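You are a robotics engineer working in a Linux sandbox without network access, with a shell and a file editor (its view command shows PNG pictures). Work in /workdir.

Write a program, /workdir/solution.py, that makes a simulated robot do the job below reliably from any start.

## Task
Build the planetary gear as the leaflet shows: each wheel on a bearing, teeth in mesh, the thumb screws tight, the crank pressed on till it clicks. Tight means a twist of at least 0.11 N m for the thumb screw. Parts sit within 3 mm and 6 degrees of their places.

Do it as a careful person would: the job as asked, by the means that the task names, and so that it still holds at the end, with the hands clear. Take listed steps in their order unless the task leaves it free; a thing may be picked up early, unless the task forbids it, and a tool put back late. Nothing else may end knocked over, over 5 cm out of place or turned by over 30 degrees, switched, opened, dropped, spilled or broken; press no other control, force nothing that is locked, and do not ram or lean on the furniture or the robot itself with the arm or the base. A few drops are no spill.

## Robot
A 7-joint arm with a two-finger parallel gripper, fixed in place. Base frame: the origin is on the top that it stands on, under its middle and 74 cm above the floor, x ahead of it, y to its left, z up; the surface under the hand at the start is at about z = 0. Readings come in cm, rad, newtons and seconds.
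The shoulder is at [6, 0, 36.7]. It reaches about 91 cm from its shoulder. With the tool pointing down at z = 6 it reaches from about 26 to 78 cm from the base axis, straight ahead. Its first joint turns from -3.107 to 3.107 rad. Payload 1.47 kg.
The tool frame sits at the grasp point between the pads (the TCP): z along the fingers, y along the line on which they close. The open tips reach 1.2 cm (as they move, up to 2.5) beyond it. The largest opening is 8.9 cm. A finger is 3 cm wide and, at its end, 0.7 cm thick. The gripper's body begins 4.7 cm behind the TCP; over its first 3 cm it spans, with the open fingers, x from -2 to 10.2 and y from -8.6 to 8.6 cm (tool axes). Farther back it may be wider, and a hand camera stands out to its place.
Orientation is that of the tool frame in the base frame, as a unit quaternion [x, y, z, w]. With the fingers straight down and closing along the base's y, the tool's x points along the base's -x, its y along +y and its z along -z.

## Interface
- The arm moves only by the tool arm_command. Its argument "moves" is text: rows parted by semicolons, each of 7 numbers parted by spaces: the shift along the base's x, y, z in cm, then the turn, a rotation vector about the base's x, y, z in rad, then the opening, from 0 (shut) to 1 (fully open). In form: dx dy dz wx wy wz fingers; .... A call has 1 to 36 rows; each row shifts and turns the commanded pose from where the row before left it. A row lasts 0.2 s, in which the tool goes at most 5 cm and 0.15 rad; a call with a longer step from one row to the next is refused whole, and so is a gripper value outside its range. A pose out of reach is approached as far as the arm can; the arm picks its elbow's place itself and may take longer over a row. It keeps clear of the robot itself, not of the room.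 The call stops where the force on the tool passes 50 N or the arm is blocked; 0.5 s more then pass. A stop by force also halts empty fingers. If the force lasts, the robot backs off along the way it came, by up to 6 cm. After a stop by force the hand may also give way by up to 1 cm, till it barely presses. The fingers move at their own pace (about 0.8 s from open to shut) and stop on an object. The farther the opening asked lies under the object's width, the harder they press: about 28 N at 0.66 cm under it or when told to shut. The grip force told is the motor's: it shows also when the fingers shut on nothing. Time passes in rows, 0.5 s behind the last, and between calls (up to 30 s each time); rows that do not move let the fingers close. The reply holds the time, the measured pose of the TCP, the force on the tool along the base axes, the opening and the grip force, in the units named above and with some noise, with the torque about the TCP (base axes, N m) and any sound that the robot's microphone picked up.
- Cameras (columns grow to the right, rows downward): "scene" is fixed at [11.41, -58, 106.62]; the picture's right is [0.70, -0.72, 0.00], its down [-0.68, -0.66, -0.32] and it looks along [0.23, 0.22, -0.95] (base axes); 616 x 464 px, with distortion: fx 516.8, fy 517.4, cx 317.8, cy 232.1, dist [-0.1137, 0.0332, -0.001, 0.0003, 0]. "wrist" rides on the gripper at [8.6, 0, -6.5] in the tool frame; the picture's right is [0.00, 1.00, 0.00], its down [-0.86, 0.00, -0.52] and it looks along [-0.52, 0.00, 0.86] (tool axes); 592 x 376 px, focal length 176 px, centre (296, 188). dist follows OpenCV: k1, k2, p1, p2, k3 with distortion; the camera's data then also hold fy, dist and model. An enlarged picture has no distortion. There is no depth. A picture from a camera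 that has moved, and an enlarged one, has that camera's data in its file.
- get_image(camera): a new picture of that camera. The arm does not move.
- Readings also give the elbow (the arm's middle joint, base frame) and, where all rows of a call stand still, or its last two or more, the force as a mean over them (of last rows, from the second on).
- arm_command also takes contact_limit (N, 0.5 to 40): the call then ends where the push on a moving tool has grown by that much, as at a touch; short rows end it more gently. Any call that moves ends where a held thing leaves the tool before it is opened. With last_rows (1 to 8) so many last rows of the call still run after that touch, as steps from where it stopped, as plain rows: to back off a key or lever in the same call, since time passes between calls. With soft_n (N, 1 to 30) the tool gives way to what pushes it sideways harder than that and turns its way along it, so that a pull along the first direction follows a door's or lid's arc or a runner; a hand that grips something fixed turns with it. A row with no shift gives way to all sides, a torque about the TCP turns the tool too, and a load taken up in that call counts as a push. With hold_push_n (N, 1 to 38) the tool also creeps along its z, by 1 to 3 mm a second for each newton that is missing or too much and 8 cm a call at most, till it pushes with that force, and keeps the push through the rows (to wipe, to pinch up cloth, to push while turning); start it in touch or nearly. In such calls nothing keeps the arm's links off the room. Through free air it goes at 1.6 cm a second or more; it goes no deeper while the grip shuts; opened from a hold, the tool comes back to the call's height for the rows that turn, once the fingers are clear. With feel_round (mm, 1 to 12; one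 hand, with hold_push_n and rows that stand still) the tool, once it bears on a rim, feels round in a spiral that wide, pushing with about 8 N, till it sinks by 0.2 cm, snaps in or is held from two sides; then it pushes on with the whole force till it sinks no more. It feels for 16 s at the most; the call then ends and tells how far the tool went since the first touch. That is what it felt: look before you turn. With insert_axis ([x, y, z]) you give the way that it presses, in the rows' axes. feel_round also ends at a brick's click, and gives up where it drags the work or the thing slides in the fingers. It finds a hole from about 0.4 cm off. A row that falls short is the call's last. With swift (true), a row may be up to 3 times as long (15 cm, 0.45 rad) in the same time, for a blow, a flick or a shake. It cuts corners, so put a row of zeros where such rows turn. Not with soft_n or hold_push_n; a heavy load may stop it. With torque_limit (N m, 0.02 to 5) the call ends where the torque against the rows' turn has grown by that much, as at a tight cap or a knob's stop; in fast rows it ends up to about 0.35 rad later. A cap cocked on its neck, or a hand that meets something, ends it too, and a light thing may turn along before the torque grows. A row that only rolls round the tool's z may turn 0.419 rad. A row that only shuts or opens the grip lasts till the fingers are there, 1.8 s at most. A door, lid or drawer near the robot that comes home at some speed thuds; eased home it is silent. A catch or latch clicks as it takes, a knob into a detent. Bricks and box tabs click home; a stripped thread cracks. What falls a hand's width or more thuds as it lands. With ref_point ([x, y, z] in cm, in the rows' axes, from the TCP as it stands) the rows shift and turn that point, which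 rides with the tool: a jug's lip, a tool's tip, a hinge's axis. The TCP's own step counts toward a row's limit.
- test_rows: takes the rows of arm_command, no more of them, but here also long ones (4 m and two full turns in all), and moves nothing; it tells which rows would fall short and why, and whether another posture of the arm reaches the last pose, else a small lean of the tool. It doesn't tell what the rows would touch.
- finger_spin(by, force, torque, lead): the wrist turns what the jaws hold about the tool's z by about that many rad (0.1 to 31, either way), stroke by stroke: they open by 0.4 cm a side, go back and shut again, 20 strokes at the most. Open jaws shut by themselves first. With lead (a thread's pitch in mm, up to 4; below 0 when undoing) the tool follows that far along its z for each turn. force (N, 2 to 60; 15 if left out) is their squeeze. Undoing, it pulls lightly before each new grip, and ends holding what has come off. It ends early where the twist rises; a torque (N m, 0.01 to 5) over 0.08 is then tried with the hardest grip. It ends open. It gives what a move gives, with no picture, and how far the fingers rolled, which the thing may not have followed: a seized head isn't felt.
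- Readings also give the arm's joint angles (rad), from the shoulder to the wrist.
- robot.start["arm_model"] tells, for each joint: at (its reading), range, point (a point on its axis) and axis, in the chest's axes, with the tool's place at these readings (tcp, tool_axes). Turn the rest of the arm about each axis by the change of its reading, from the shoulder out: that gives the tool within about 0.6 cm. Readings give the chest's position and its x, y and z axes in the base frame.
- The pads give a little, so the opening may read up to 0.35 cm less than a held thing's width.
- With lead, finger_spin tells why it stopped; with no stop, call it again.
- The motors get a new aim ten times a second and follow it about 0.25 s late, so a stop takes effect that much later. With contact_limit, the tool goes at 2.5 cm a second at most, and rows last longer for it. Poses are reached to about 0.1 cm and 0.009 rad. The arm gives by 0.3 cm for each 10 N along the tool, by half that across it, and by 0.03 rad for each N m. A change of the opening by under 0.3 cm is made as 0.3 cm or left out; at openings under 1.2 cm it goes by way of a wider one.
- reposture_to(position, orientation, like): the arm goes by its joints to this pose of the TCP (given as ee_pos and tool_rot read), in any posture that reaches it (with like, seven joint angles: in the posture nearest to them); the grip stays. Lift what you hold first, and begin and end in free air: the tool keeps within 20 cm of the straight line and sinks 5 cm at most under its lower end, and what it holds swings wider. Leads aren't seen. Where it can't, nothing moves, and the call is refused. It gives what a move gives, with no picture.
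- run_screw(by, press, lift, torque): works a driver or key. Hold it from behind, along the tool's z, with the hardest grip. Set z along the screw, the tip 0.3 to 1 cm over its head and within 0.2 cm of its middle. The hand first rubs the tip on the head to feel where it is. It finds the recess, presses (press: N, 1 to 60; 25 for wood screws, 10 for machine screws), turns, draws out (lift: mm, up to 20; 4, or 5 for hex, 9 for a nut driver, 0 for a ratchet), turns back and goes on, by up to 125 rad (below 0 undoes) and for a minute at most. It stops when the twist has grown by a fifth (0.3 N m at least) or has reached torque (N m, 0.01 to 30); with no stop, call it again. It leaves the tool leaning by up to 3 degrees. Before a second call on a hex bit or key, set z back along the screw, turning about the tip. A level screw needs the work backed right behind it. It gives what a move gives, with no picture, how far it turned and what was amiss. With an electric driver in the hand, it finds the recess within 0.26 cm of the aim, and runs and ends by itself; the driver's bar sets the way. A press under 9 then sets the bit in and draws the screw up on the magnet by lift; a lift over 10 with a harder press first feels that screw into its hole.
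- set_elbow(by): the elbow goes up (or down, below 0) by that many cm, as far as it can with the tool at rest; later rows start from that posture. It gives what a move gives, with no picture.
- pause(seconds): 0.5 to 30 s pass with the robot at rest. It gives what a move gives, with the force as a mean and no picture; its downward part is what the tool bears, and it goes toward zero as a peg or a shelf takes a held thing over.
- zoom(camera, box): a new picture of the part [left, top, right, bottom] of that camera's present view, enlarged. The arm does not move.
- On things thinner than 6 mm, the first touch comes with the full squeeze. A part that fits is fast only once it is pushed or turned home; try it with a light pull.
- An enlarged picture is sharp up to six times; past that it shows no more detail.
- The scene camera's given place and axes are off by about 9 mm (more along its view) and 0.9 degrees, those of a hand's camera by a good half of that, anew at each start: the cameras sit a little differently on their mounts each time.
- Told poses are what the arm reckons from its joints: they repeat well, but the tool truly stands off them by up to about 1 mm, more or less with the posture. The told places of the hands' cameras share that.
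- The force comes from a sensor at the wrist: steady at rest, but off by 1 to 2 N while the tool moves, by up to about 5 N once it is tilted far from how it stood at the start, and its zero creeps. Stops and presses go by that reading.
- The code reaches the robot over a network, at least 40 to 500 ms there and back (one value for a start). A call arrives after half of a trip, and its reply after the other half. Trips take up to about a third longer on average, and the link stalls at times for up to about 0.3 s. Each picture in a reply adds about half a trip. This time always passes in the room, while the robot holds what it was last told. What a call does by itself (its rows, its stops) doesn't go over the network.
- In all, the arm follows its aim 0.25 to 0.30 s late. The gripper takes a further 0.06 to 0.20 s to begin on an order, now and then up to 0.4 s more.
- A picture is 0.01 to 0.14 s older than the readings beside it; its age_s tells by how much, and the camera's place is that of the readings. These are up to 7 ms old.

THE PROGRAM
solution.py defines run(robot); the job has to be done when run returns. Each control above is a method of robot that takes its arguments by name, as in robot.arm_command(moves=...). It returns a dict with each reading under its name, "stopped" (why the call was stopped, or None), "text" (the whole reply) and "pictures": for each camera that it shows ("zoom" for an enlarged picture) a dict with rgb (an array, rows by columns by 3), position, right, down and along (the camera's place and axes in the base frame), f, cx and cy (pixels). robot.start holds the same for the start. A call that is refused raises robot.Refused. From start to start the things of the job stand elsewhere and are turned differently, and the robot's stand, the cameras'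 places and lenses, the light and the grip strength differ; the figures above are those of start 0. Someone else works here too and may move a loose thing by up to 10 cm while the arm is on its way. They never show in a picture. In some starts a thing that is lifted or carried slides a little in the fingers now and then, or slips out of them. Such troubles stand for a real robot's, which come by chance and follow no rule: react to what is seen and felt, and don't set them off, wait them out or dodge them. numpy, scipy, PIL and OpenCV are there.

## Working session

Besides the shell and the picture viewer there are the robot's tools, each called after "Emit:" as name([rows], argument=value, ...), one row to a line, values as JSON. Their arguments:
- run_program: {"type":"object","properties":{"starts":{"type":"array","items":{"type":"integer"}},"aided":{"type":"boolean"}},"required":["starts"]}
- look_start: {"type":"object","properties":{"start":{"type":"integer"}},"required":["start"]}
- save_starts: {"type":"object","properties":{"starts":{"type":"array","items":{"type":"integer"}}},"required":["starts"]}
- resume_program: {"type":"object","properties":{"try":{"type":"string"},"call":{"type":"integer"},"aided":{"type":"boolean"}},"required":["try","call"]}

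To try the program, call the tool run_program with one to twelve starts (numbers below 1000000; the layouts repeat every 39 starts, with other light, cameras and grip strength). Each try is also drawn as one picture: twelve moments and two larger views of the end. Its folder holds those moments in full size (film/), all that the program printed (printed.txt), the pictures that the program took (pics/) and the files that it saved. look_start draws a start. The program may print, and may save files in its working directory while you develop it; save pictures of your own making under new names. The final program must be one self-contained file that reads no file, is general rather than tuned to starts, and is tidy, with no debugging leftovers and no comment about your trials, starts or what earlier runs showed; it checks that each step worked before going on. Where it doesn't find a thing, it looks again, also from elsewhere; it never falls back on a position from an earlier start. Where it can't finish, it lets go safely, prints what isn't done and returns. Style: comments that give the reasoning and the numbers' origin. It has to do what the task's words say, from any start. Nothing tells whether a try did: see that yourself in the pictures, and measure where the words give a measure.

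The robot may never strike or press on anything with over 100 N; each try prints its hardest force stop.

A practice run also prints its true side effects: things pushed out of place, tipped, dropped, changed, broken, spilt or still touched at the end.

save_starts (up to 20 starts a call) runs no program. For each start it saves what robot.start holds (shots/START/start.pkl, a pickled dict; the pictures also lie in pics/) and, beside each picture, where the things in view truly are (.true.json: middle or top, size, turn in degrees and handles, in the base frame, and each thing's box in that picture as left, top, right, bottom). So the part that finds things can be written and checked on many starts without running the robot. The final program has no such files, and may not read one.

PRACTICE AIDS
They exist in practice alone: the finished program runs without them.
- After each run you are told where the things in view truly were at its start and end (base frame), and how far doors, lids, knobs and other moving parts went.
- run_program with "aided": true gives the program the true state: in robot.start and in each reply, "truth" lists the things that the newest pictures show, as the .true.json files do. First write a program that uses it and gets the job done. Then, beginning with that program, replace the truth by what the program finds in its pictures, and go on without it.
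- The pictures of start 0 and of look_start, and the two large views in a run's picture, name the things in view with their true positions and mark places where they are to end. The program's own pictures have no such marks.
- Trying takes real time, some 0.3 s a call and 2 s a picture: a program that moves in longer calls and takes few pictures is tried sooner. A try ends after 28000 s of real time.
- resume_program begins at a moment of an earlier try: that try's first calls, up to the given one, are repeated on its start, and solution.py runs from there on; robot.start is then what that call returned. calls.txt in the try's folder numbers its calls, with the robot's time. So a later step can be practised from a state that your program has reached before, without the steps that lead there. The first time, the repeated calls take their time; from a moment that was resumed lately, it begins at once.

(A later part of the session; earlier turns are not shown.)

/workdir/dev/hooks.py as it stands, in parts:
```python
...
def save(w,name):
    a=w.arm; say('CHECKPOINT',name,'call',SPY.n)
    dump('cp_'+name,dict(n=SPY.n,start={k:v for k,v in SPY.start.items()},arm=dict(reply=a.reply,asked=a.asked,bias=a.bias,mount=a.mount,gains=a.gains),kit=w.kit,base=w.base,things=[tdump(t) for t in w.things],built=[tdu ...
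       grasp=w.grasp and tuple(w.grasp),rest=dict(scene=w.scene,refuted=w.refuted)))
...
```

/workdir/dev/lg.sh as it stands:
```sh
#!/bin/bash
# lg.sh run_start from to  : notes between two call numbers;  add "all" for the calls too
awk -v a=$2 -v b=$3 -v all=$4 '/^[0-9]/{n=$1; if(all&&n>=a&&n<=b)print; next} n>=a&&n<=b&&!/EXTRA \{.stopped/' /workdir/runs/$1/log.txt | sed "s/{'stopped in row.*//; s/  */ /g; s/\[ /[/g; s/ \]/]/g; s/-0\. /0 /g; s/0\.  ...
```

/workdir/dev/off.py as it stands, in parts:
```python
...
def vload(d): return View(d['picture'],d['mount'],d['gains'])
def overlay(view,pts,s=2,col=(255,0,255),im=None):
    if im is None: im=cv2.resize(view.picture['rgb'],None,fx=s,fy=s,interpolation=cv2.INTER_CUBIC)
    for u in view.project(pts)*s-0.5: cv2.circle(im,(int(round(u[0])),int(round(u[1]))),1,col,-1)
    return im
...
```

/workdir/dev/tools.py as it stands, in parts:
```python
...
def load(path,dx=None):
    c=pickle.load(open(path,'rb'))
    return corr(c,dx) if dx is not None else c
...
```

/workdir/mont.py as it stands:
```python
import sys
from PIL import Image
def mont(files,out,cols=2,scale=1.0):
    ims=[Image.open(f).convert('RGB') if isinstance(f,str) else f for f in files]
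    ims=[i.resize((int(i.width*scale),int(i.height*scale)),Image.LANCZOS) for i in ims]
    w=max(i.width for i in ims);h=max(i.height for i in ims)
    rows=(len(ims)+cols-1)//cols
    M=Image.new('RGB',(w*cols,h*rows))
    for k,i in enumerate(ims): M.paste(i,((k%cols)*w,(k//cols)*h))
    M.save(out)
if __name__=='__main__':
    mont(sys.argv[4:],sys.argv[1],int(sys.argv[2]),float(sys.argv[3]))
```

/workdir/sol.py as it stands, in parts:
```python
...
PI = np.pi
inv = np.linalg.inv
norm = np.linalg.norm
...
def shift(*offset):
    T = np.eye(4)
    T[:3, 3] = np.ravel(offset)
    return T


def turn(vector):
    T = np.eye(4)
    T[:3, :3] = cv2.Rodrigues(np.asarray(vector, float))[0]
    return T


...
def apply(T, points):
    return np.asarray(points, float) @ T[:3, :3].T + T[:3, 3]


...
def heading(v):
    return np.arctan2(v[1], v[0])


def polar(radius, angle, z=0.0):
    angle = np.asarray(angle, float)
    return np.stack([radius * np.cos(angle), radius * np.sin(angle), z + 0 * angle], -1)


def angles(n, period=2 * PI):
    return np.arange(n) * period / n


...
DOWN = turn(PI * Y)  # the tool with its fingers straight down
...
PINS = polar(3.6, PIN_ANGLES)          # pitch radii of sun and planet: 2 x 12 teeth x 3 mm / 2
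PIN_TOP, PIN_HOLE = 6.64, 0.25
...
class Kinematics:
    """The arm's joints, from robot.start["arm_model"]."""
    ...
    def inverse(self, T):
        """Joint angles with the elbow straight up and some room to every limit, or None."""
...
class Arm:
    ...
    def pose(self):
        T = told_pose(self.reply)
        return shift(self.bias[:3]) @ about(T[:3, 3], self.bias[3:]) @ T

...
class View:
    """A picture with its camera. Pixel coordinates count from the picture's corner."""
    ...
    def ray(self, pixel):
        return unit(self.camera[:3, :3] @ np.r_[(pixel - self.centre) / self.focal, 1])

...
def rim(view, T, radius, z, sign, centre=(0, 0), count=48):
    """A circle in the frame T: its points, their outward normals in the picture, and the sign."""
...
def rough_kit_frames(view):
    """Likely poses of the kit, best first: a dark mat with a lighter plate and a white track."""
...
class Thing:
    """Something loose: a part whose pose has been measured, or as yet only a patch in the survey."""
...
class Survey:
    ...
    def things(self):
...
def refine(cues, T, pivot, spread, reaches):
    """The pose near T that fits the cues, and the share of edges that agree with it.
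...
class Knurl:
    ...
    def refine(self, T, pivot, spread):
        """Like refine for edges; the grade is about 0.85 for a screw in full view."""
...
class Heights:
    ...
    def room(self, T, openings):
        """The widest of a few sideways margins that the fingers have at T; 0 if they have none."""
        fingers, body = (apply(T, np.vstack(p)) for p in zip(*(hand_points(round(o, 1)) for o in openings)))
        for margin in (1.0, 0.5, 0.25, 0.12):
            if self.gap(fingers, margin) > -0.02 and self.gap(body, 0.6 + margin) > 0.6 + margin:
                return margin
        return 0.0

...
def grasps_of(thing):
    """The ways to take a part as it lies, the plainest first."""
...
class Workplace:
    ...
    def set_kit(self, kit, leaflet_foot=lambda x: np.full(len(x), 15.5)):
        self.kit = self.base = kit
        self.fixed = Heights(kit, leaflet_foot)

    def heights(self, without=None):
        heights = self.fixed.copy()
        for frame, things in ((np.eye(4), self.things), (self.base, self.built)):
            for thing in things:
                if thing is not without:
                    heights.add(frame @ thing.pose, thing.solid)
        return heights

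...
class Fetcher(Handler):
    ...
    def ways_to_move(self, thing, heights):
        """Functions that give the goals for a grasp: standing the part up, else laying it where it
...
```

View /workdir/v/a.png

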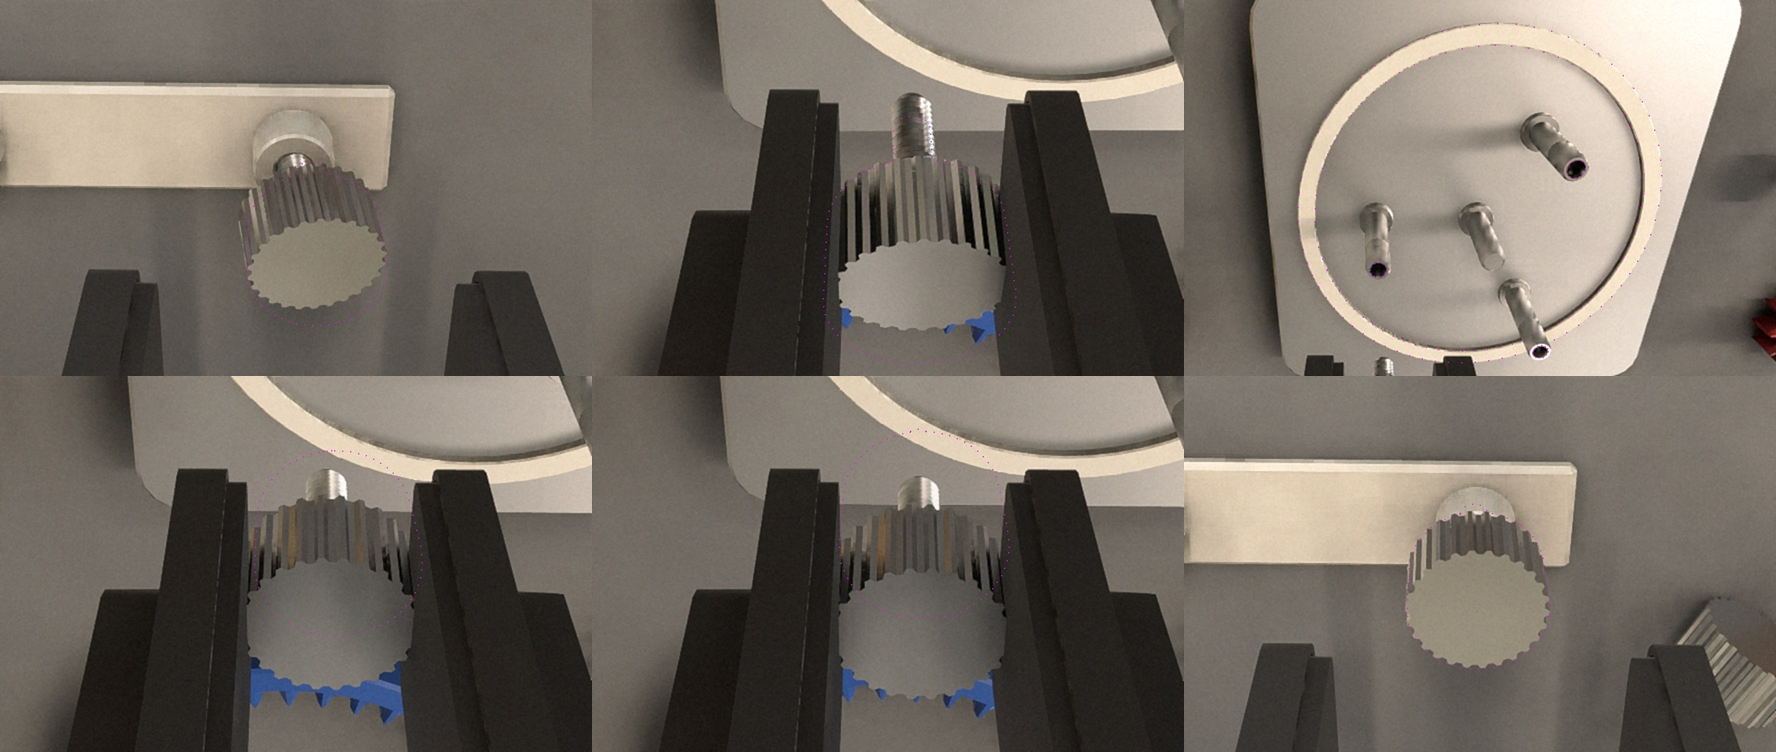

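View /workdir/v/b.png

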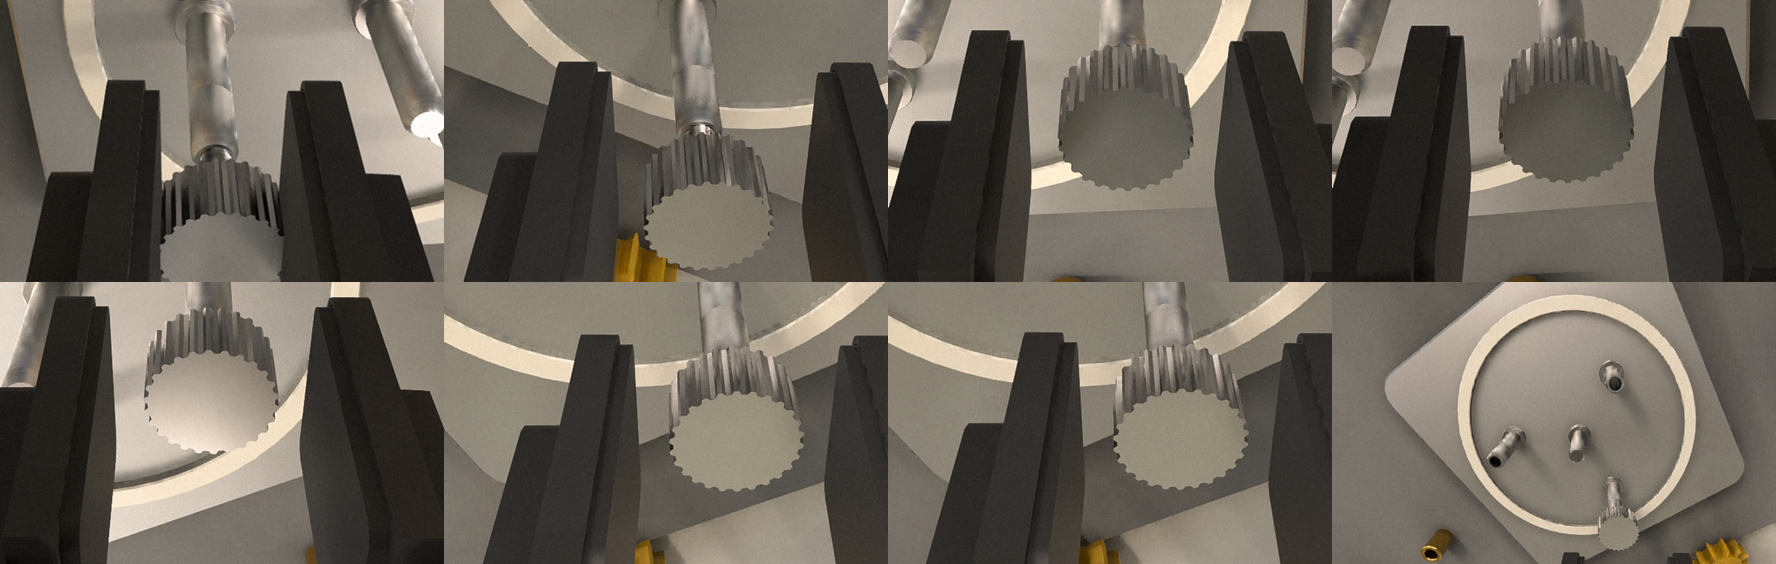

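```bash
cd /workdir; tail -60 runs/016_start42/log.txt | sed "s/  */ /g; s/arm_com //" | cut -c1-200 | grep -v "^# step"; grep -il "click" runs/*/log.txt; grep -c . runs/016_start42/calls.txt; tail -5 runs/016_start42/calls.txt | cut -c1-300
```

```text
199 1 t293.7 [57.65 -21.08 3.27] F[-0.1 0.1 1.5] T[0.16 -0.02 0.0] o2.48 g28.3 q[-0.3 0.8 -0.0 1.8 0.1 0.5 2.7] 
# picked crank 2.48 [-0.03 0. -0.05 -0. 0. 0. ]
200 3 t295.0 [57.65 -21.16 5.14] F[-0.1 -0.8 0.3] T[0.12 -0.04 0.02] o2.48 g28.2 q[-0.3 0.7 -0.0 1.9 0.1 0.5 2.7] 
# goal 0.32
201 3 t296.4 [57.53 -21.1 14.07] F[-0.4 -1.1 0.0] T[0.16 -0.07 0.02] o2.48 g28.4 q[-0.3 0.5 -0.0 1.9 0.0 0.7 2.7] 
202 repostu 1 t300.6 [57.66 -21.16 14.08] F[-0.1 -0.9 0.3] T[0.14 -0.01 0.01] o2.48 g27.8 q[-0.3 0.5 -0.1 1.9 0.0 0.7 -0.2] 
203 5 t302.4 [48.46 -7.13 14.92] F[-0.1 -0.6 0.4] T[0.1 -0.03 0.01] o2.48 g28.1 q[-0.2 0.2 0.0 2.4 -0.0 0.6 -0.2] 
204 zoom
# fit 204 crank 0.78 [-0.04 0.01 0.07 0. 0. 0.01]
# fit 204 crank 0.73 [-0.02 0.02 0.05 0. 0. 0.02]
205 zoom
# locate 205 [-0.04 -0.01 0.01] 0.0 1.0
206 1 t303.9 [48.54 -7.26 12.46] F[-0.3 -0.9 0.5] T[0.14 -0.04 0.01] o2.48 g27.8 q[-0.2 0.3 0.0 2.4 -0.0 0.5 -0.2] 
207 1 t304.7 [48.54 -7.13 12.32] F[-0.1 -0.8 0.4] T[0.12 -0.02 0.02] o2.48 g27.6 q[-0.2 0.3 0.0 2.4 -0.0 0.5 -0.2] 
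208 1 t305.6 [48.43 -7.16 12.42] F[-0.1 -0.7 0.5] T[0.11 -0.02 0.01] o2.48 g28.1 q[-0.2 0.3 0.0 2.4 -0.0 0.5 -0.1] 
209 5 {'contact_limit': 3} t307.4 [48.5 -7.17 11.03] F[0.8 -1.3 1.0] T[0.15 -0.09 0.01] o2.48 g28.0 q[-0.2 0.3 0.0 2.4 -0.0 0.5 -0.1] stopped in row 5: touch 
# lowered 0.18 [ 0.02 -0. ]
210 2 t308.5 [48.47 -7.22 11.06] F[1.6 -0.7 0.8] T[0.17 -0.1 0.01] o2.48 g27.5 q[-0.2 0.3 0.0 2.4 -0.0 0.5 -0.1] 
211 3 t309.8 [48.49 -7.2 11.01] F[1.5 -0.9 5.5] T[0.16 -0.08 0.0] o2.48 g27.9 q[-0.2 0.3 0.0 2.4 -0.0 0.5 -0.1] 
212 3 t311.1 [48.46 -7.19 11.0] F[1.5 -1.3 7.7] T[0.12 -0.13 0.01] o2.48 g27.5 q[-0.2 0.3 0.0 2.4 -0.0 0.4 -0.1] 
213 3 t312.4 [48.46 -7.19 11.0] F[0.9 -1.2 9.9] T[0.12 -0.09 0.01] o2.48 g27.6 q[-0.2 0.3 0.0 2.4 -0.0 0.4 -0.1] 
214 3 t313.7 [48.46 -7.14 11.05] F[1.2 -1.6 1.7] T[0.08 -0.12 0.01] o2.48 g28.2 q[-0.2 0.3 0.0 2.4 -0.0 0.5 -0.1] 
# worked crank 0.15
215 1 t315.4 [48.39 -7.16 10.93] F[-0.1 -0.9 0.4] T[0.14 -0.02 0.02] o3.2 g0.0 q[-0.2 0.3 0.0 2.4 -0.0 0.5 -0.1] 
216 3 t316.7 [48.39 -7.16 14.64] F[-0.1 -1.0 0.4] T[0.14 -0.02 0.01] o3.2 g0.1 q[-0.2 0.2 0.0 2.4 -0.0 0.6 -0.2] 
217 1 t318.1 [48.4 -7.17 14.62] F[0.0 -0.9 0.3] T[0.13 -0.02 0.01] o1.19 g0.2 q[-0.2 0.2 0.0 2.4 -0.0 0.6 -0.2] 
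218 2 t319.2 [48.5 -7.13 14.61] F[-0.2 -0.9 0.4] T[0.13 -0.04 0.01] o1.19 g0.2 q[-0.2 0.2 0.0 2.4 -0.0 0.6 0.0] 
219 zoom
# locate 219 [ 0.03 0. -0.01] -0.0 0.96
220 1 t320.4 [48.44 -7.18 12.98] F[-0.2 -0.8 0.5] T[0.11 -0.04 0.01] o1.19 g0.0 q[-0.2 0.2 0.0 2.4 0.0 0.5 -0.0] 
221 4 {'contact_limit': 3} t321.9 [48.5 -7.21 12.25] F[-0.3 -1.0 1.0] T[0.12 -0.01 0.02] o1.19 g0.1 q[-0.2 0.3 0.0 2.4 -0.0 0.5 -0.0] stopped in row 4: touch 
222 2 t323.0 [48.49 -7.21 12.25] F[0.0 -0.9 0.6] T[0.12 -0.01 0.02] o1.19 g0.1 q[-0.2 0.3 0.0 2.4 -0.0 0.5 -0.0] 
223 3 t324.3 [48.37 -7.21 12.2] F[-1.5 -1.1 6.4] T[0.12 0.05 0.01] o1.19 g0.0 q[-0.2 0.3 0.0 2.4 -0.0 0.5 -0.0] 
224 3 t325.7 [48.4 -7.21 12.2] F[-2.6 -1.0 14.4] T[0.13 0.09 0.0] o1.19 g0.2 q[-0.2 0.3 0.0 2.4 -0.0 0.5 -0.0] 
225 3 t327.0 [48.4 -7.21 12.19] F[-3.1 -1.2 19.8] T[0.13 0.12 0.01] o1.19 g0.2 q[-0.2 0.3 0.0 2.4 -0.0 0.5 -0.0] 
226 3 t328.3 [48.37 -7.21 12.18] F[-2.4 -0.6 24.8] T[0.13 0.12 0.01] o1.19 g0.1 q[-0.2 0.3 0.0 2.4 -0.0 0.5 -0.0] 
227 3 t329.6 [48.3 -7.22 12.08] F[-3.0 -0.7 30.2] T[0.13 0.18 0.02] o1.22 g0.3 q[-0.2 0.3 0.0 2.4 -0.0 0.4 -0.0] heard: snap {'heard': 'snap'}
# EXTRA {'heard': 'snap'}
228 3 t330.9 [48.31 -7.21 12.08] F[-3.7 -0.7 35.6] T[0.13 0.22 0.02] o1.22 g2.2 q[-0.2 0.3 0.0 2.4 -0.0 0.4 -0.0] 
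229 3 t332.2 [48.3 -7.22 12.07] F[-4.3 -0.4 42.9] T[0.19 0.23 0.02] o1.3 g2.0 q[-0.2 0.3 0.0 2.4 0.0 0.4 -0.0] 
230 3 t333.4 [48.24 -7.21 12.06] F[-3.5 -0.6 44.3] T[0.16 0.25 0.02] o1.3 g2.0 q[-0.2 0.3 0.0 2.4 0.0 0.4 -0.0] 
231 3 t334.7 [48.19 -7.23 12.05] F[-2.5 0.0 45.8] T[0.18 0.18 0.02] o1.3 g2.4 q[-0.2 0.3 0.0 2.4 0.0 0.4 -0.0] 
232 3 t336.0 [48.26 -7.23 12.09] F[0.4 -0.8 3.1] T[0.12 -0.02 0.02] o1.19 g0.4 q[-0.2 0.3 0.0 2.4 0.0 0.5 -0.0] 
233 3 t337.3 [48.22 -7.21 14.6] F[0.3 -0.9 0.5] T[0.13 0.03 0.02] o1.19 g0.1 q[-0.2 0.2 0.0 2.4 0.0 0.5 -0.0] 
# pressed -0.07
# BUILT crank t 337.3 base [ 0.01 -0.01 0.01] 0.0
234 zoom
235 3 t339.1 [48.15 -7.2 26.54] F[0.4 -1.0 0.5] T[0.15 0.06 0.02] o1.19 g0.0 q[-0.2 -0.1 0.0 2.3 0.0 0.9 -0.0] 
235
231 334.7 s arm_command
232 336.0 s arm_command
233 337.3 s arm_command
234 337.5 s zoom
235 339.1 s arm_command
```

```bash
cd /workdir; cat runs/016_start51/log.txt | cut -c1-250; W=200 dev/lg.sh 016_start45 60 130 | head -30;  W=200 dev/lg.sh 016_start43 40 130 | grep -v "^# fit" | head -40
```

```text
1 arm_com 10  t5.2 [17.52 29.75 29.54] F[-0.2 0.1 -0.2] T[-0.02 -0.03 0.0] o8.87 g0.1 q[1.1 -0.5 0.1 2.6 0.1 1.0 -1.3]  
2 zoom
3 arm_com 3  t7.6 [17.52 29.67 41.51] F[-0.2 -0.2 -0.6] T[0.04 -0.04 0.0] o8.87 g0.0 q[1.1 -0.6 0.1 2.3 0.1 1.4 -1.3]  
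# examine 61 spacer 0.92 merit 0.58 [-11.81 -19.09 0.83] tilt 0.0
# plan bearing direct ('cost', 0.0, 'open', 3.4, 'z.up', -1.0, 'cam', 0.0)
# fit 67 bearing 0.98 [-0.03 -0.01 0 0 0 -0.]
# picked bearing 2.15 [-0.03 0 0.02 0.01 0 -0.]
# goal 0.46
# fit 74 bearing 0.73 [0.02 0.02 -0.01 0 -0.01 0.]
# fit 74 bearing 0.72 [0 0.02 0 0 -0.01 0.]
# locate 75 [0.01 0.01 -0.] 0.0 0.94
# lowered 2.78 [0.03 -0.03]
# stir 0.18 [-0.01 0.01 -0.02] [1. -0.7 3.1]
# step 2.74 [-1.6 -0.3 6.2] [48.47 -2.25] 2.15
# step 2.66 [-0.7 0.7 6.4] [48.41 -2.24] 2.15
# step 2.66 [-2. 0.7 10.4] [48.41 -2.24] 2.15
# worked bearing 2.66
# locate 91 [0 -0.02 0.02] 0.0 0.9
# step 2.82 [0.5 -0.8 5.] [48.43 -2.27] 1.16
# step 2.81 [-1.8 0.5 13.5] [48.42 -2.28] 1.16
# step 2.73 [-1.1 -0.2 16.6] [48.42 -2.28] 1.16
# step 2.56 [-0.1 0.4 20.4] [48.41 -2.27] 1.19
# step 2.22 [-0.3 0.3 20.2] [48.42 -2.27] 1.19
# step 1.59 [0.8 0 20.7] [48.36 -2.32] 1.19
# step 0.78 [-0.2 -0.7 20.6] [48.4 -2.28] 1.19
# step 0.49 [0.2 0.2 20.4] [48.4 -2.28] 1.19
# step 0.14 [0.3 0.3 20.5] [48.37 -2.32] 1.19
# step 0.02 [-2.8 -0.7 28.1] [48.4 -2.3] 1.19
# step 0.01 [-3.3 0 35.1] [48.4 -2.31] 1.19
# pressed 0.01
# BUILT bearing t 155.7 base [0 -0.01 0.02] 0.0
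# CHECKPOINT 7 call 110
# examine 115 sun 0.95 merit 0.95 [29.61 -13.2 0.88] tilt 0.0
# survey 10 [('pla', 4, -21, 0.9), ('pla', -21, -10, 0.8), ('pla', -12, -8, 0.8), ('spa', 10, -21, 0.7), ('spa', -4, 10, 0.8), ('spa', 23, 11, 0.7), ('sun', -5, -20, 0.9), ('rin', -19, 4, 0.8), ('car'
# CHECKPOINT 13 call 48
# examine 52 screw 0.88 merit 2.33 [10.17 -12.93 1.77] tilt 90.0
# plan screw direct None
# plan screw standing ('cost', 1.47, 'open', 3.1, 'z.up', -0.62, 'cam', 0.79)
# picked screw 1.85 [-0.02 0 -0.04 0 0 0.]
# goal 0.49
# socket 70 0.6 [0.15 0.15 -0.17]
# TROUBLE the socket of the rack is not to be seen
# examine 85 screw 0.87 merit 1.78 [15.98 -8.39 1.76] tilt 90.0
# plan screw direct ('cost', 0.0, 'open', 3.1, 'z.up', -1.0, 'cam', 0.0)
# picked screw 0.0 [-0.02 0 0 0 0 -0.]
# TROUBLE the fingers closed to 0.0 cm on the screw
# survey 4 [('pla', 4, -21, 0.9), ('spa', 10, -21, 0.7), ('spa', -4, 10, 0.8), ('spa', 23, 11, 0.7), ('sun', -5, -20, 1.0), ('car', 23, 5, 0.9), ('scr', 13, -18, 2.1)]
# examine 109 screw 0.85 merit 2.07 [15.08 -18.97 1.74] tilt 90.0
# examine 114 spacer 0.94 merit 0.69 [10.03 -22.19 0.73] tilt 90.0
# plan screw direct None
# plan screw standing ('cost', 1.47, 'open', 3.1, 'z.up', -0.62, 'cam', 0.79)
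# picked screw 1.82 [-0.02 0 0 0 0 -0.]
# goal 0.25
# socket 129 0.99 [-0.28 -0.09 0.15]
```

View /workdir/runs/016_start42/film.png

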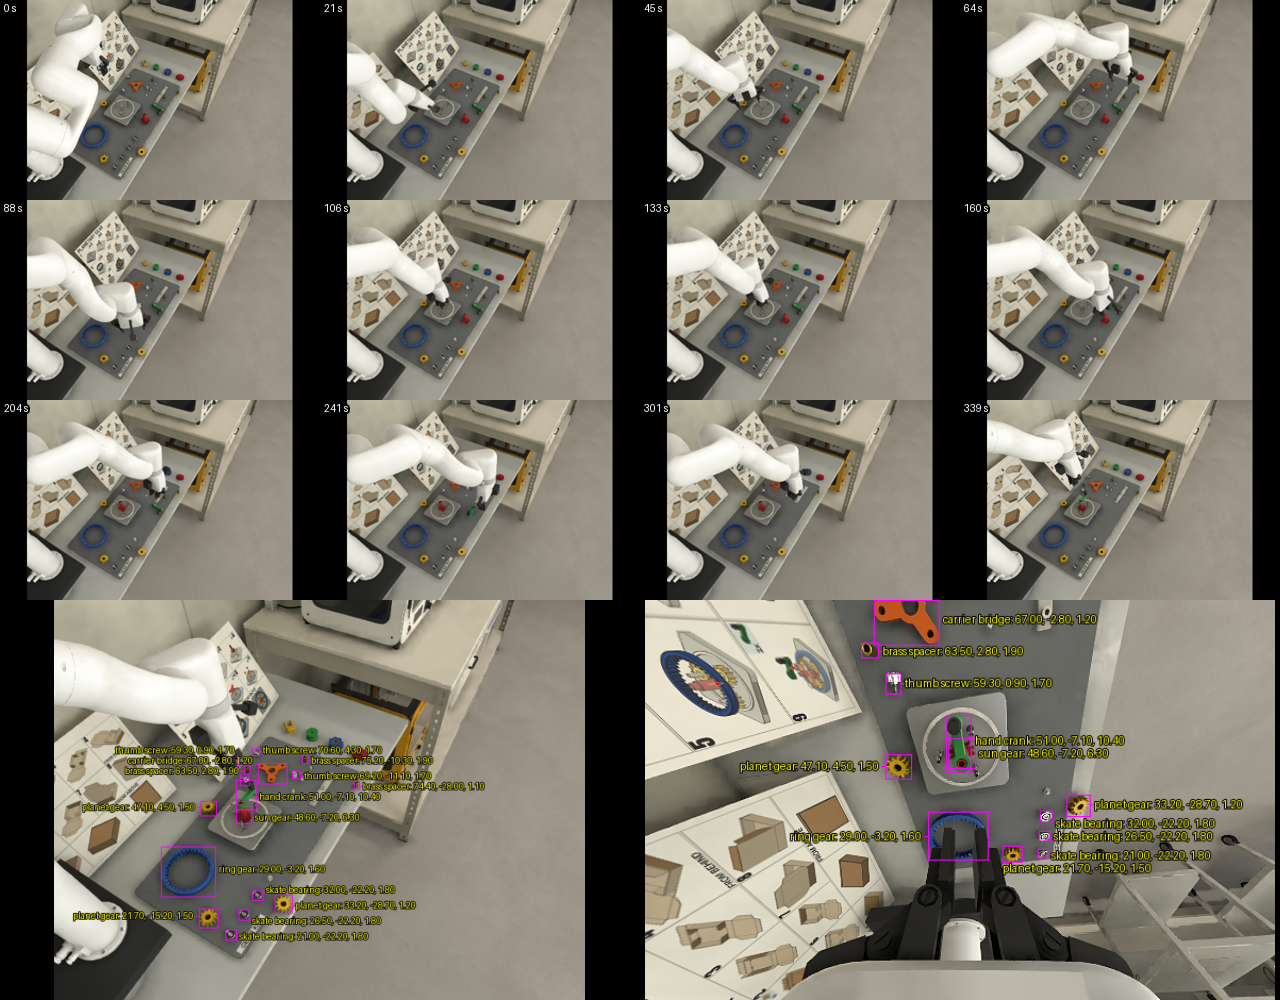

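```bash
cd /workdir; W=200 dev/lg.sh 016_start45 110 175 | head -40; cat dev/off.py dev/t_kit.py; python3 - <<'E'
import sys; sys.path.insert(0,'dev')
from off import *
S=pickle.load(open('shots/51/start.pkl','rb')); k=Kinematics(S)
print(S['ee_pos'],k.shoulder,k.range)
for b in (0,.5,1.2,1.9):
  for z in (0,4,8):
    T=shift(k.shoulder+polar(42,b,z))@turn((b+PI)*Z)@DOWN; print(b,z,k.inverse(T))
for name,p in S['pictures'].items(): print(name,[(round(float(s),3),np.round(f[:2,3]).tolist(),round(np.degrees(heading(f[:3,0])))) for s,f in rough_kit_frames(View(p))])
E
```

```text
# CHECKPOINT 7 call 110
# examine 115 sun 0.95 merit 0.95 [29.61 -13.2 0.88] tilt 0.0
# plan sun direct None
# plan sun standing None
# examine 119 screw 0.77 merit 2.14 [19.07 -15.44 1.75] tilt 90.0
# plan sun direct None
# plan sun standing None
# plan screw standing None
# plan screw lying ('cost', 0.56, 'open', 3.1, 'z.up', -1.0, 'cam', 0.0)
# fit 123 screw 0.68 [-0.03 0.04 0 0 0 0.]
# picked screw 1.82 [0.04 0 0 0 0 0.01]
# goal 0.07
# fit 130 screw 0.57 [0.08 0.02 -0.03 0 -0.04 0.01]
# fit 130 screw 0.58 [0.09 0.02 -0.04 0 -0.04 0.02]
# fit 130 screw 0.52 [0.07 0.01 -0.14 0 0.07 0.01]
# fit 130 screw 0.57 [0.11 0.02 -0.05 0 -0.14 -0.01]
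# fit 130 screw 0.57 [0.17 0.01 -0.12 0 -0.05 -0.01]
# fit 130 screw 0.53 [0.14 0.01 -0.2 0 0.07 0.]
# fit 130 screw 0.57 [0.18 0.01 -0.11 0 -0.14 -0.]
# fit 130 screw 0.58 [0.3 0 -0.22 0 -0.06 -0.01]
# fit 130 screw 0.53 [0.24 -0.01 -0.29 0 0.06 0.]
# fit 130 screw 0.57 [0.24 0.01 -0.17 0 -0.15 -0.01]
# fit 130 screw -0.0 [-0.05 -0.01 -1.19 0 -0.02 0.01]
# fit 130 screw 0.03 [-0.1 -0.02 -1.2 0 0.18 0.01]
# fit 130 screw 0.02 [-0.08 0.05 -1.18 0 -0.16 -0.]
# fit 130 screw 0.56 [0 0.01 0.1 0 -0.06 0.02]
# examine 139 sun 0.94 merit 1.0 [29.6 -13.22 0.88] tilt 0.0
# plan sun direct None
# plan sun standing None
# plan sun direct None
# plan sun standing None
# TROUBLE the fingers cannot get at the sun
# survey 6 [('pla', -6, -13, 0.8), ('pla', -17, -7, 0.8), ('spa', -12, -19, 0.7), ('rin', -20, 4, 0.8), ('cra', 6, -13, 0.9), ('bea', -17, -15, 1.3), ('bea', -27, -15, 1.3), ('bea', -22, -15, 1.2), ('
# examine 157 sun 0.94 merit 1.0 [29.62 -13.2 0.88] tilt 0.0
# plan sun direct None
# plan sun standing None
# plan sun direct None
# plan sun standing None
# TROUBLE the fingers cannot get at the sun
# survey 6 [('pla', -6, -13, 0.8), ('pla', -17, -7, 0.7), ('spa', -12, -19, 0.6), ('rin', -19, 4, 0.8), ('cra', 6, -13, 1.0), ('bea', -17, -15, 1.3), ('bea', -27, -15, 1.2), ('bea', -22, -15, 1.2), ('
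import sys, json, pickle, glob, time
sys.path.insert(0,'/workdir')
from sol import *
from PIL import Image
from mont import mont
np.set_printoptions(suppress=True,precision=3,linewidth=170)
def loadpic(path):
    d=json.load(open(path+'.json')); d['rgb']=np.array(Image.open(path+'.png').convert('RGB')); return d
def vload(d): return View(d['picture'],d['mount'],d['gains'])
def overlay(view,pts,s=2,col=(255,0,255),im=None):
    if im is None: im=cv2.resize(view.picture['rgb'],None,fx=s,fy=s,interpolation=cv2.INTER_CUBIC)
    for u in view.project(pts)*s-0.5: cv2.circle(im,(int(round(u[0])),int(round(u[1]))),1,col,-1)
    return im
def truth0(s): return json.load(open(f'/workdir/shots/{s}/pics/000_scene.true.json'))['things']
def kit0(s):
    b=[t for t in truth0(s) if t['name']=='skate bearing']; yaw=rad(b[0]['yaw'])
    c=np.mean([t['centre'] for t in b],0); c[2]=0
    return shift(c)@turn(yaw*Z)@shift(19.25,15,0)
class Dummy:
    def __init__(s,n): s.start=pickle.load(open(f'/workdir/shots/{n}/start.pkl','rb'))
STARTS=[0,2,3,4,6,8,10,12,16,17]
def data(s): return pickle.load(open(f'/workdir/runs/006_start{s}/data.pkl','rb'))
KIND={'skate bearing':'bearing','planet gear':'planet','sun gear':'sun','ring gear':'ring','brass spacer':'spacer','carrier bridge':'carrier','thumb screw':'screw','crank':'crank','hand crank':'crank'}
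import sys; sys.path.insert(0,'/workdir/dev')
from off import *
from multiprocessing import Pool
def one(s):
    st=Dummy(s).start; K=kit0(s%39); out=f"{s}:"
    for cam in('scene','wrist'):
        v=View(st['pictures'][cam]); F=rough_kit_frames(v)
        e=[(norm((f-K)[:2,3]),abs(wrap(heading(f[:3,0])-heading(K[:3,0])))) for _,f in F]
        ok=[i for i,(d,a) in enumerate(e) if d<6 and a<.15]
        out+=f" {cam[0]}{ok[0] if ok else 'X'}/{F[0][0]:.2f}"+('' if cam=='wrist' else f"(z{v.eye[2]:.0f})")
    return out
if __name__=='__main__':
    print(' | '.join(Pool(2).map(one,[*range(20),*range(39,59),*range(78,98)])))
[17.12, 41.03, 25.94] [ 6.    0.01 36.73] [[-3.054  3.054]
 [-2.025  2.059]
 [-3.054  3.054]
 [-0.052  3.159]
 [-3.054  3.054]
 [-1.658  3.107]
 [-3.054  3.054]]
0 0 [-0.    -0.189  0.     2.126 -0.     1.204  0.   ]
0 4 [-0.    -0.2    0.     2.024 -0.     1.318  0.   ]
0 8 [-0.    -0.197  0.     1.906 -0.     1.432  0.   ]
0.5 0 [ 0.5   -0.189  0.     2.126 -0.     1.204  0.   ]
0.5 4 [ 0.5   -0.2    0.     2.024 -0.     1.318  0.   ]
0.5 8 [ 0.5   -0.197  0.     1.906 -0.     1.432  0.   ]
1.2 0 [ 1.2   -0.189  0.     2.126 -0.     1.204  0.   ]
1.2 4 [ 1.2   -0.2    0.     2.024 -0.     1.318  0.   ]
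1.2 8 [ 1.2   -0.197  0.     1.906 -0.     1.432  0.   ]
1.9 0 [ 1.9   -0.189  0.     2.126 -0.     1.204  0.   ]
1.9 4 [ 1.9   -0.2    0.     2.024 -0.     1.318  0.   ]
1.9 8 [ 1.9   -0.197  0.     1.906 -0.     1.432  0.   ]
scene [(0.123, [12.0, 55.0], 96), (0.117, [-42.0, 50.0], 135), (0.116, [7.0, 30.0], 162)]
wrist [(0.217, [9.0, 29.0], 99), (0.215, [12.0, 48.0], 90), (0.203, [9.0, 29.0], -6)]
```

```bash
cd /workdir; ls runs/016_start51/pics shots/51/pics; python3 mont.py v/a.png 3 1 shots/51/pics/000_scene.png shots/51/pics/000_wrist.png runs/016_start51/pics/*zoom*.png
```

```text
runs/016_start51/pics:
000_scene.json
000_scene.png
000_wrist.json
000_wrist.png
003_zoom.json
003_zoom.png

shots/51/pics:
000_scene.json
000_scene.png
000_scene.true.json
000_wrist.json
000_wrist.png
000_wrist.true.json
```

View /workdir/v/a.png

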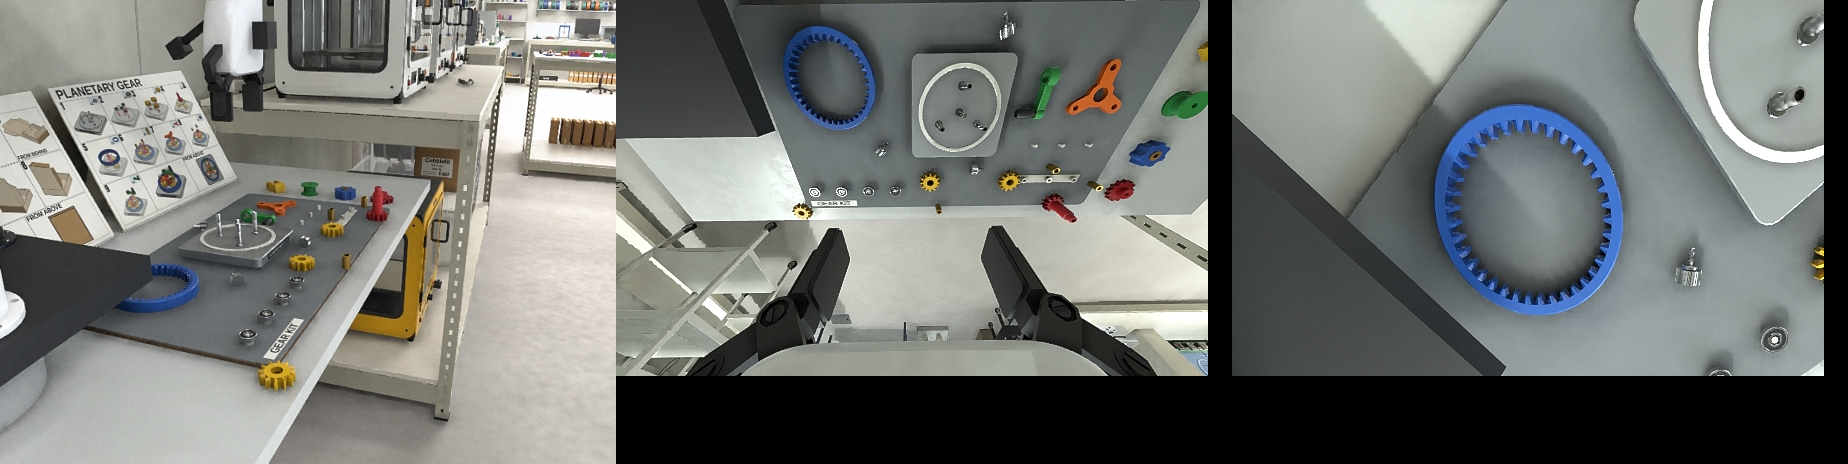

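```bash
cd /workdir; cat > dev/cp.py <<'E'
import sys; sys.path.insert(0,'/workdir/dev')
from off import *
def tload(d):
    if d is None: return None
    t=object.__new__(Thing); t.__dict__.update(d); return t
def load(path,cls=Builder):
    d=pickle.load(open(path,'rb'))
    class R: start=d['start']
    w=cls(R); w.arm.__dict__.update(d['arm']); w.set_kit(d['kit']); w.things=[tload(t) for t in d['things']]; w.built=[tload(t) for t in d['built']]; w.base=d['base']; w.held=tload(d['held'])
    return w
E
python3 - <<'E'
import sys; sys.path.insert(0,'dev')
from cp import *
w=load('runs/016_start45/cp_7.pkl'); e=pickle.load(open('runs/016_start45/ex115.pkl','rb'))
t=Thing('sun',e['pose']); old=min(w.things,key=lambda o:norm(o.middle-t.middle)+(o.kind!='sun')*9); w.things.remove(old)
print([(o.kind,np.round(apply(inv(w.kit),o.middle),1).tolist(),round(o.merit,1)) for o in w.things if norm(o.middle-t.middle)<14])
H=w.heights(); G=grasps_of(t); print(len(G))
import collections
c=collections.Counter()
for g in G:
    T=t.pose@g.pose; lean=round(float(np.arccos(-T[2,2])),2)
    c[lean,H.room(T,(g.width+.6,g.width))>0,w.arm.kin.inverse(T) is not None,w.arm.kin.inverse(shift(0,0,7)@T) is not None]+=1
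for k in sorted(c): print(k,c[k])
for f in w.ways_to_move(t,H): print(f.__name__,len(f(G[0])))
E
```

```text
[('spacer', [17.5, -8.9, 1.6], np.float64(1.0)), ('spacer', [37.6, -7.8, 1.5], np.float64(0.2)), ('sun', [37.4, -16.4, 1.5], np.float64(0.2)), ('ring', [37.5, -7.9, 1.5], np.float64(0.1)), ('screw', [19.1, -17.2, 1.4], np.float32(2.1))]
264
(0.0, True, False, False) 72
(0.2, True, False, False) 29
(0.2, True, False, True) 2
(0.2, True, True, True) 17
(0.35, True, False, False) 28
(0.35, True, True, True) 20
(0.55, True, False, False) 28
(0.55, True, True, True) 20
(0.8, False, False, False) 4
(0.8, False, True, True) 4
(0.8, True, False, False) 24
(0.8, True, True, True) 16
standing 0
```

```bash
cd /workdir; cat > dev/t_head.py <<'E'
import sys; sys.path.insert(0,'/workdir/dev')
from off import *
ims=[]
for i,px in zip(range(1,7),[(354,301),(316,197),(312,188),(282,160),(391,213),(390,212)]):
    v=vload(pickle.load(open(f'runs/016_start56/sc218_{i}.pkl','rb')))
    r=v.ray(np.array(px,float)); best=None
    dy,dx=np.gradient(v.light)
    for z in np.arange(7.6,9.6,.05):
        p=v.eye+r*(z-v.eye[2])/r[2]
        T=shift(p)
        T,s=refine([(v,v.light,lambda v,T:rim(v,T,.925,0,0,count=96),.03)],T,T,(.1,.1,.1,1e-4,1e-4,1e-4),(3,2,1.5))
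        if best is None or s>best[0]: best=(s,T)
    s,T=best; print(i,round(s,2),T[:3,3]); ims.append(overlay(v,apply(T,polar(.925,angles(60))),1))
Image.fromarray(np.vstack([np.hstack(ims[:3]),np.hstack(ims[3:])])).save('v/a.png')
E
python3 dev/t_head.py; python3 - <<'E'
import sys; sys.path.insert(0,'dev')
from cp import *
w=load('runs/016_start56/cp_14.pkl'); print(apply(w.base,PINS+PIN_TOP*Z), w.kit[2,3])
E
```

```text
1 0.89 [ 34.686 -32.595   8.574]
2 0.91 [ 34.658 -32.516   8.488]
3 0.85 [ 34.697 -32.577   8.245]
4 0.81 [ 34.678 -32.521   8.094]
5 0.95 [ 34.684 -32.531   8.108]
6 0.9 [ 34.706 -32.522   8.044]
[[ 35.202 -33.331   6.62 ]
 [ 29.179 -34.943   6.62 ]
 [ 33.587 -39.353   6.62 ]] 9.453888041056078e-05
```

View /workdir/v/a.png

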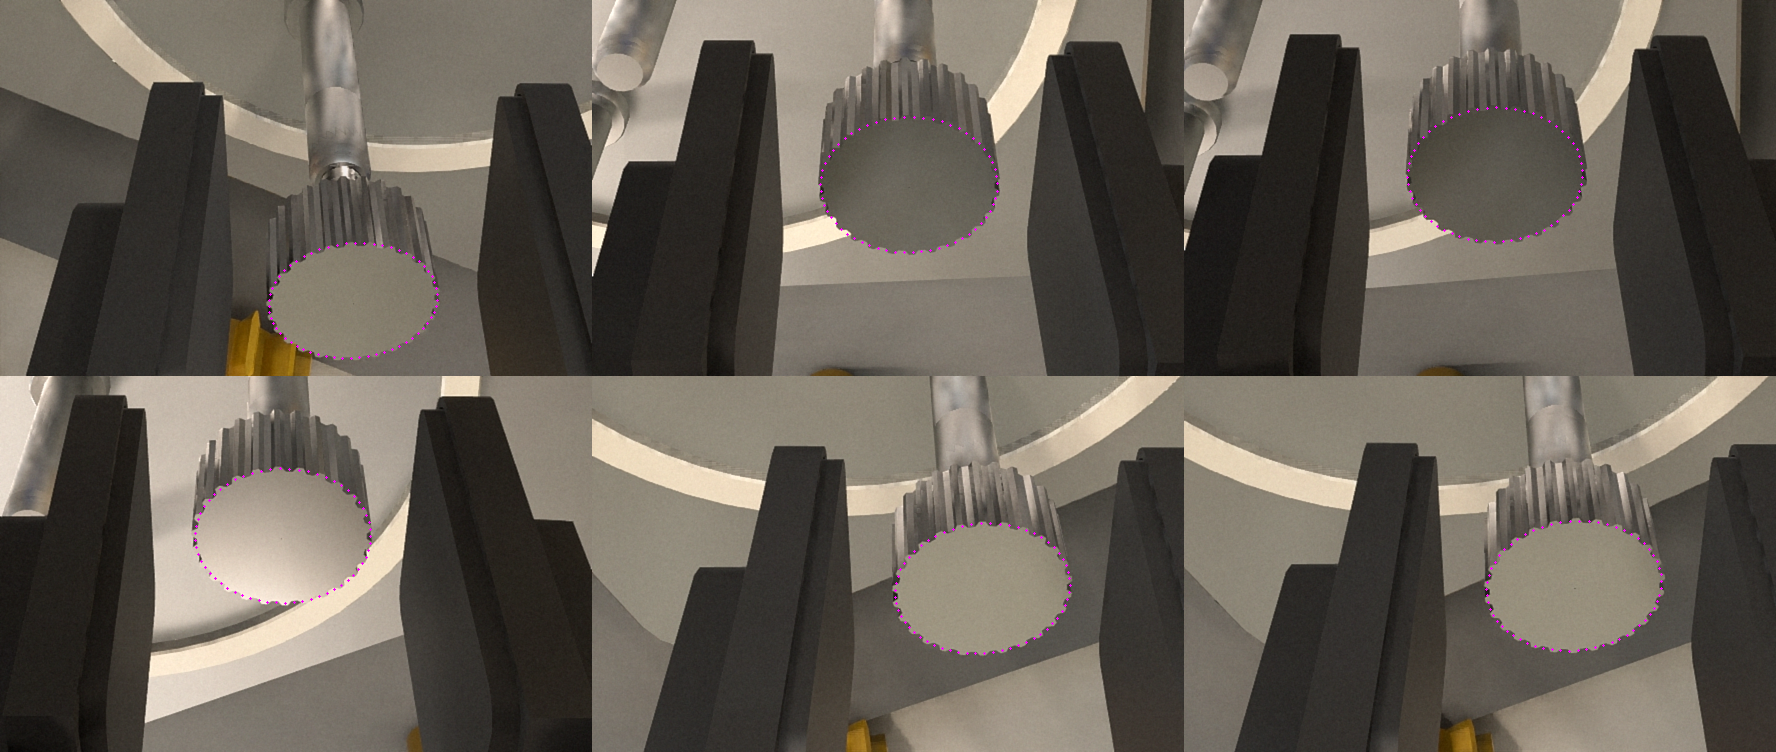

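```bash
cd /workdir; cat > dev/t_hold.py <<'E'
import sys; sys.path.insert(0,'/workdir/dev')
from off import *
import re
L=[]
for f in sorted(glob.glob('runs/01[36]_start*/fit*.pkl')):
    d=pickle.load(open(f,'rb'))
    if d['kind']=='screw' and d['opening']<2.1:
        h=inv(d['tool'])@d['old']
        L.append((f,d,np.degrees(np.arctan2(h[0,2],-h[2,2]))))
print([(f[5:-4],round(a)) for f,d,a in L])
ims=[]
for f,d,a in L:
    if abs(a)<15: continue
    v=vload(d['view']); im=overlay(v,apply(d['old'],np.vstack([polar(.925,angles(24),2.52),polar(.925,angles(24),1.5),polar(.22,angles(8),0)])),1)
    cv2.putText(im,f[5:-4]+' %d'%a,(5,20),0,.7,(0,255,0),2); ims.append(cv2.resize(im,None,fx=.64,fy=.64,interpolation=cv2.INTER_AREA))
print(len(ims)); ims=ims[::max(1,len(ims)//20)][:20]; ims+=[ims[0]*0]*(-len(ims)%5)
Image.fromarray(np.vstack([np.hstack(ims[i:i+5]) for i in range(0,len(ims),5)])).save('v/a.png')
E
python3 dev/t_hold.py
```

```text
[('013_start39/fit433', -38), ('013_start39/fit438', -34), ('013_start39/fit483', -38), ('013_start39/fit488', -39), ('013_start39/fit565', 90), ('013_start39/fit588', -38), ('013_start39/fit593', -37), ('013_start43/fit103', -38), ('013_start43/fit108', -40), ('013_start43/fit191', -38), ('013_start43/fit196', -38), ('013_start43/fit61', -38), ('013_start43/fit66', -36), ('013_start56/fit107', -38), ('013_start56/fit112', -37), ('013_start56/fit335', -38), ('013_start56/fit340', -38), ('013_start56/fit65', -38), ('013_start56/fit70', -38), ('016_start16/fit125', 0), ('016_start16/fit150', 45), ('016_start16/fit190', -75), ('016_start16/fit210', -38), ('016_start16/fit215', -35), ('016_start16/fit239', 0), ('016_start16/fit285', -38), ('016_start16/fit290', -35), ('016_start16/fit312', 0), ('016_start16/fit343', -90), ('016_start16/fit67',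 -90), ('016_start16/fit87', -38), ('016_start16/fit92', -37), ('016_start43/fit125', -38), ('016_start43/fit130', -38), ('016_start43/fit295', 60), ('016_start43/fit66', -38), ('016_start45/fit130', 90), ('016_start56/fit120', -38), ('016_start56/fit125', -38), ('016_start56/fit159', 0), ('016_start56/fit194', -38), ('016_start56/fit199', -39), ('016_start56/fit217', 0), ('016_start56/fit63', -38), ('016_start56/fit68', -37), ('016_start56/fit90', 0)]
40
```

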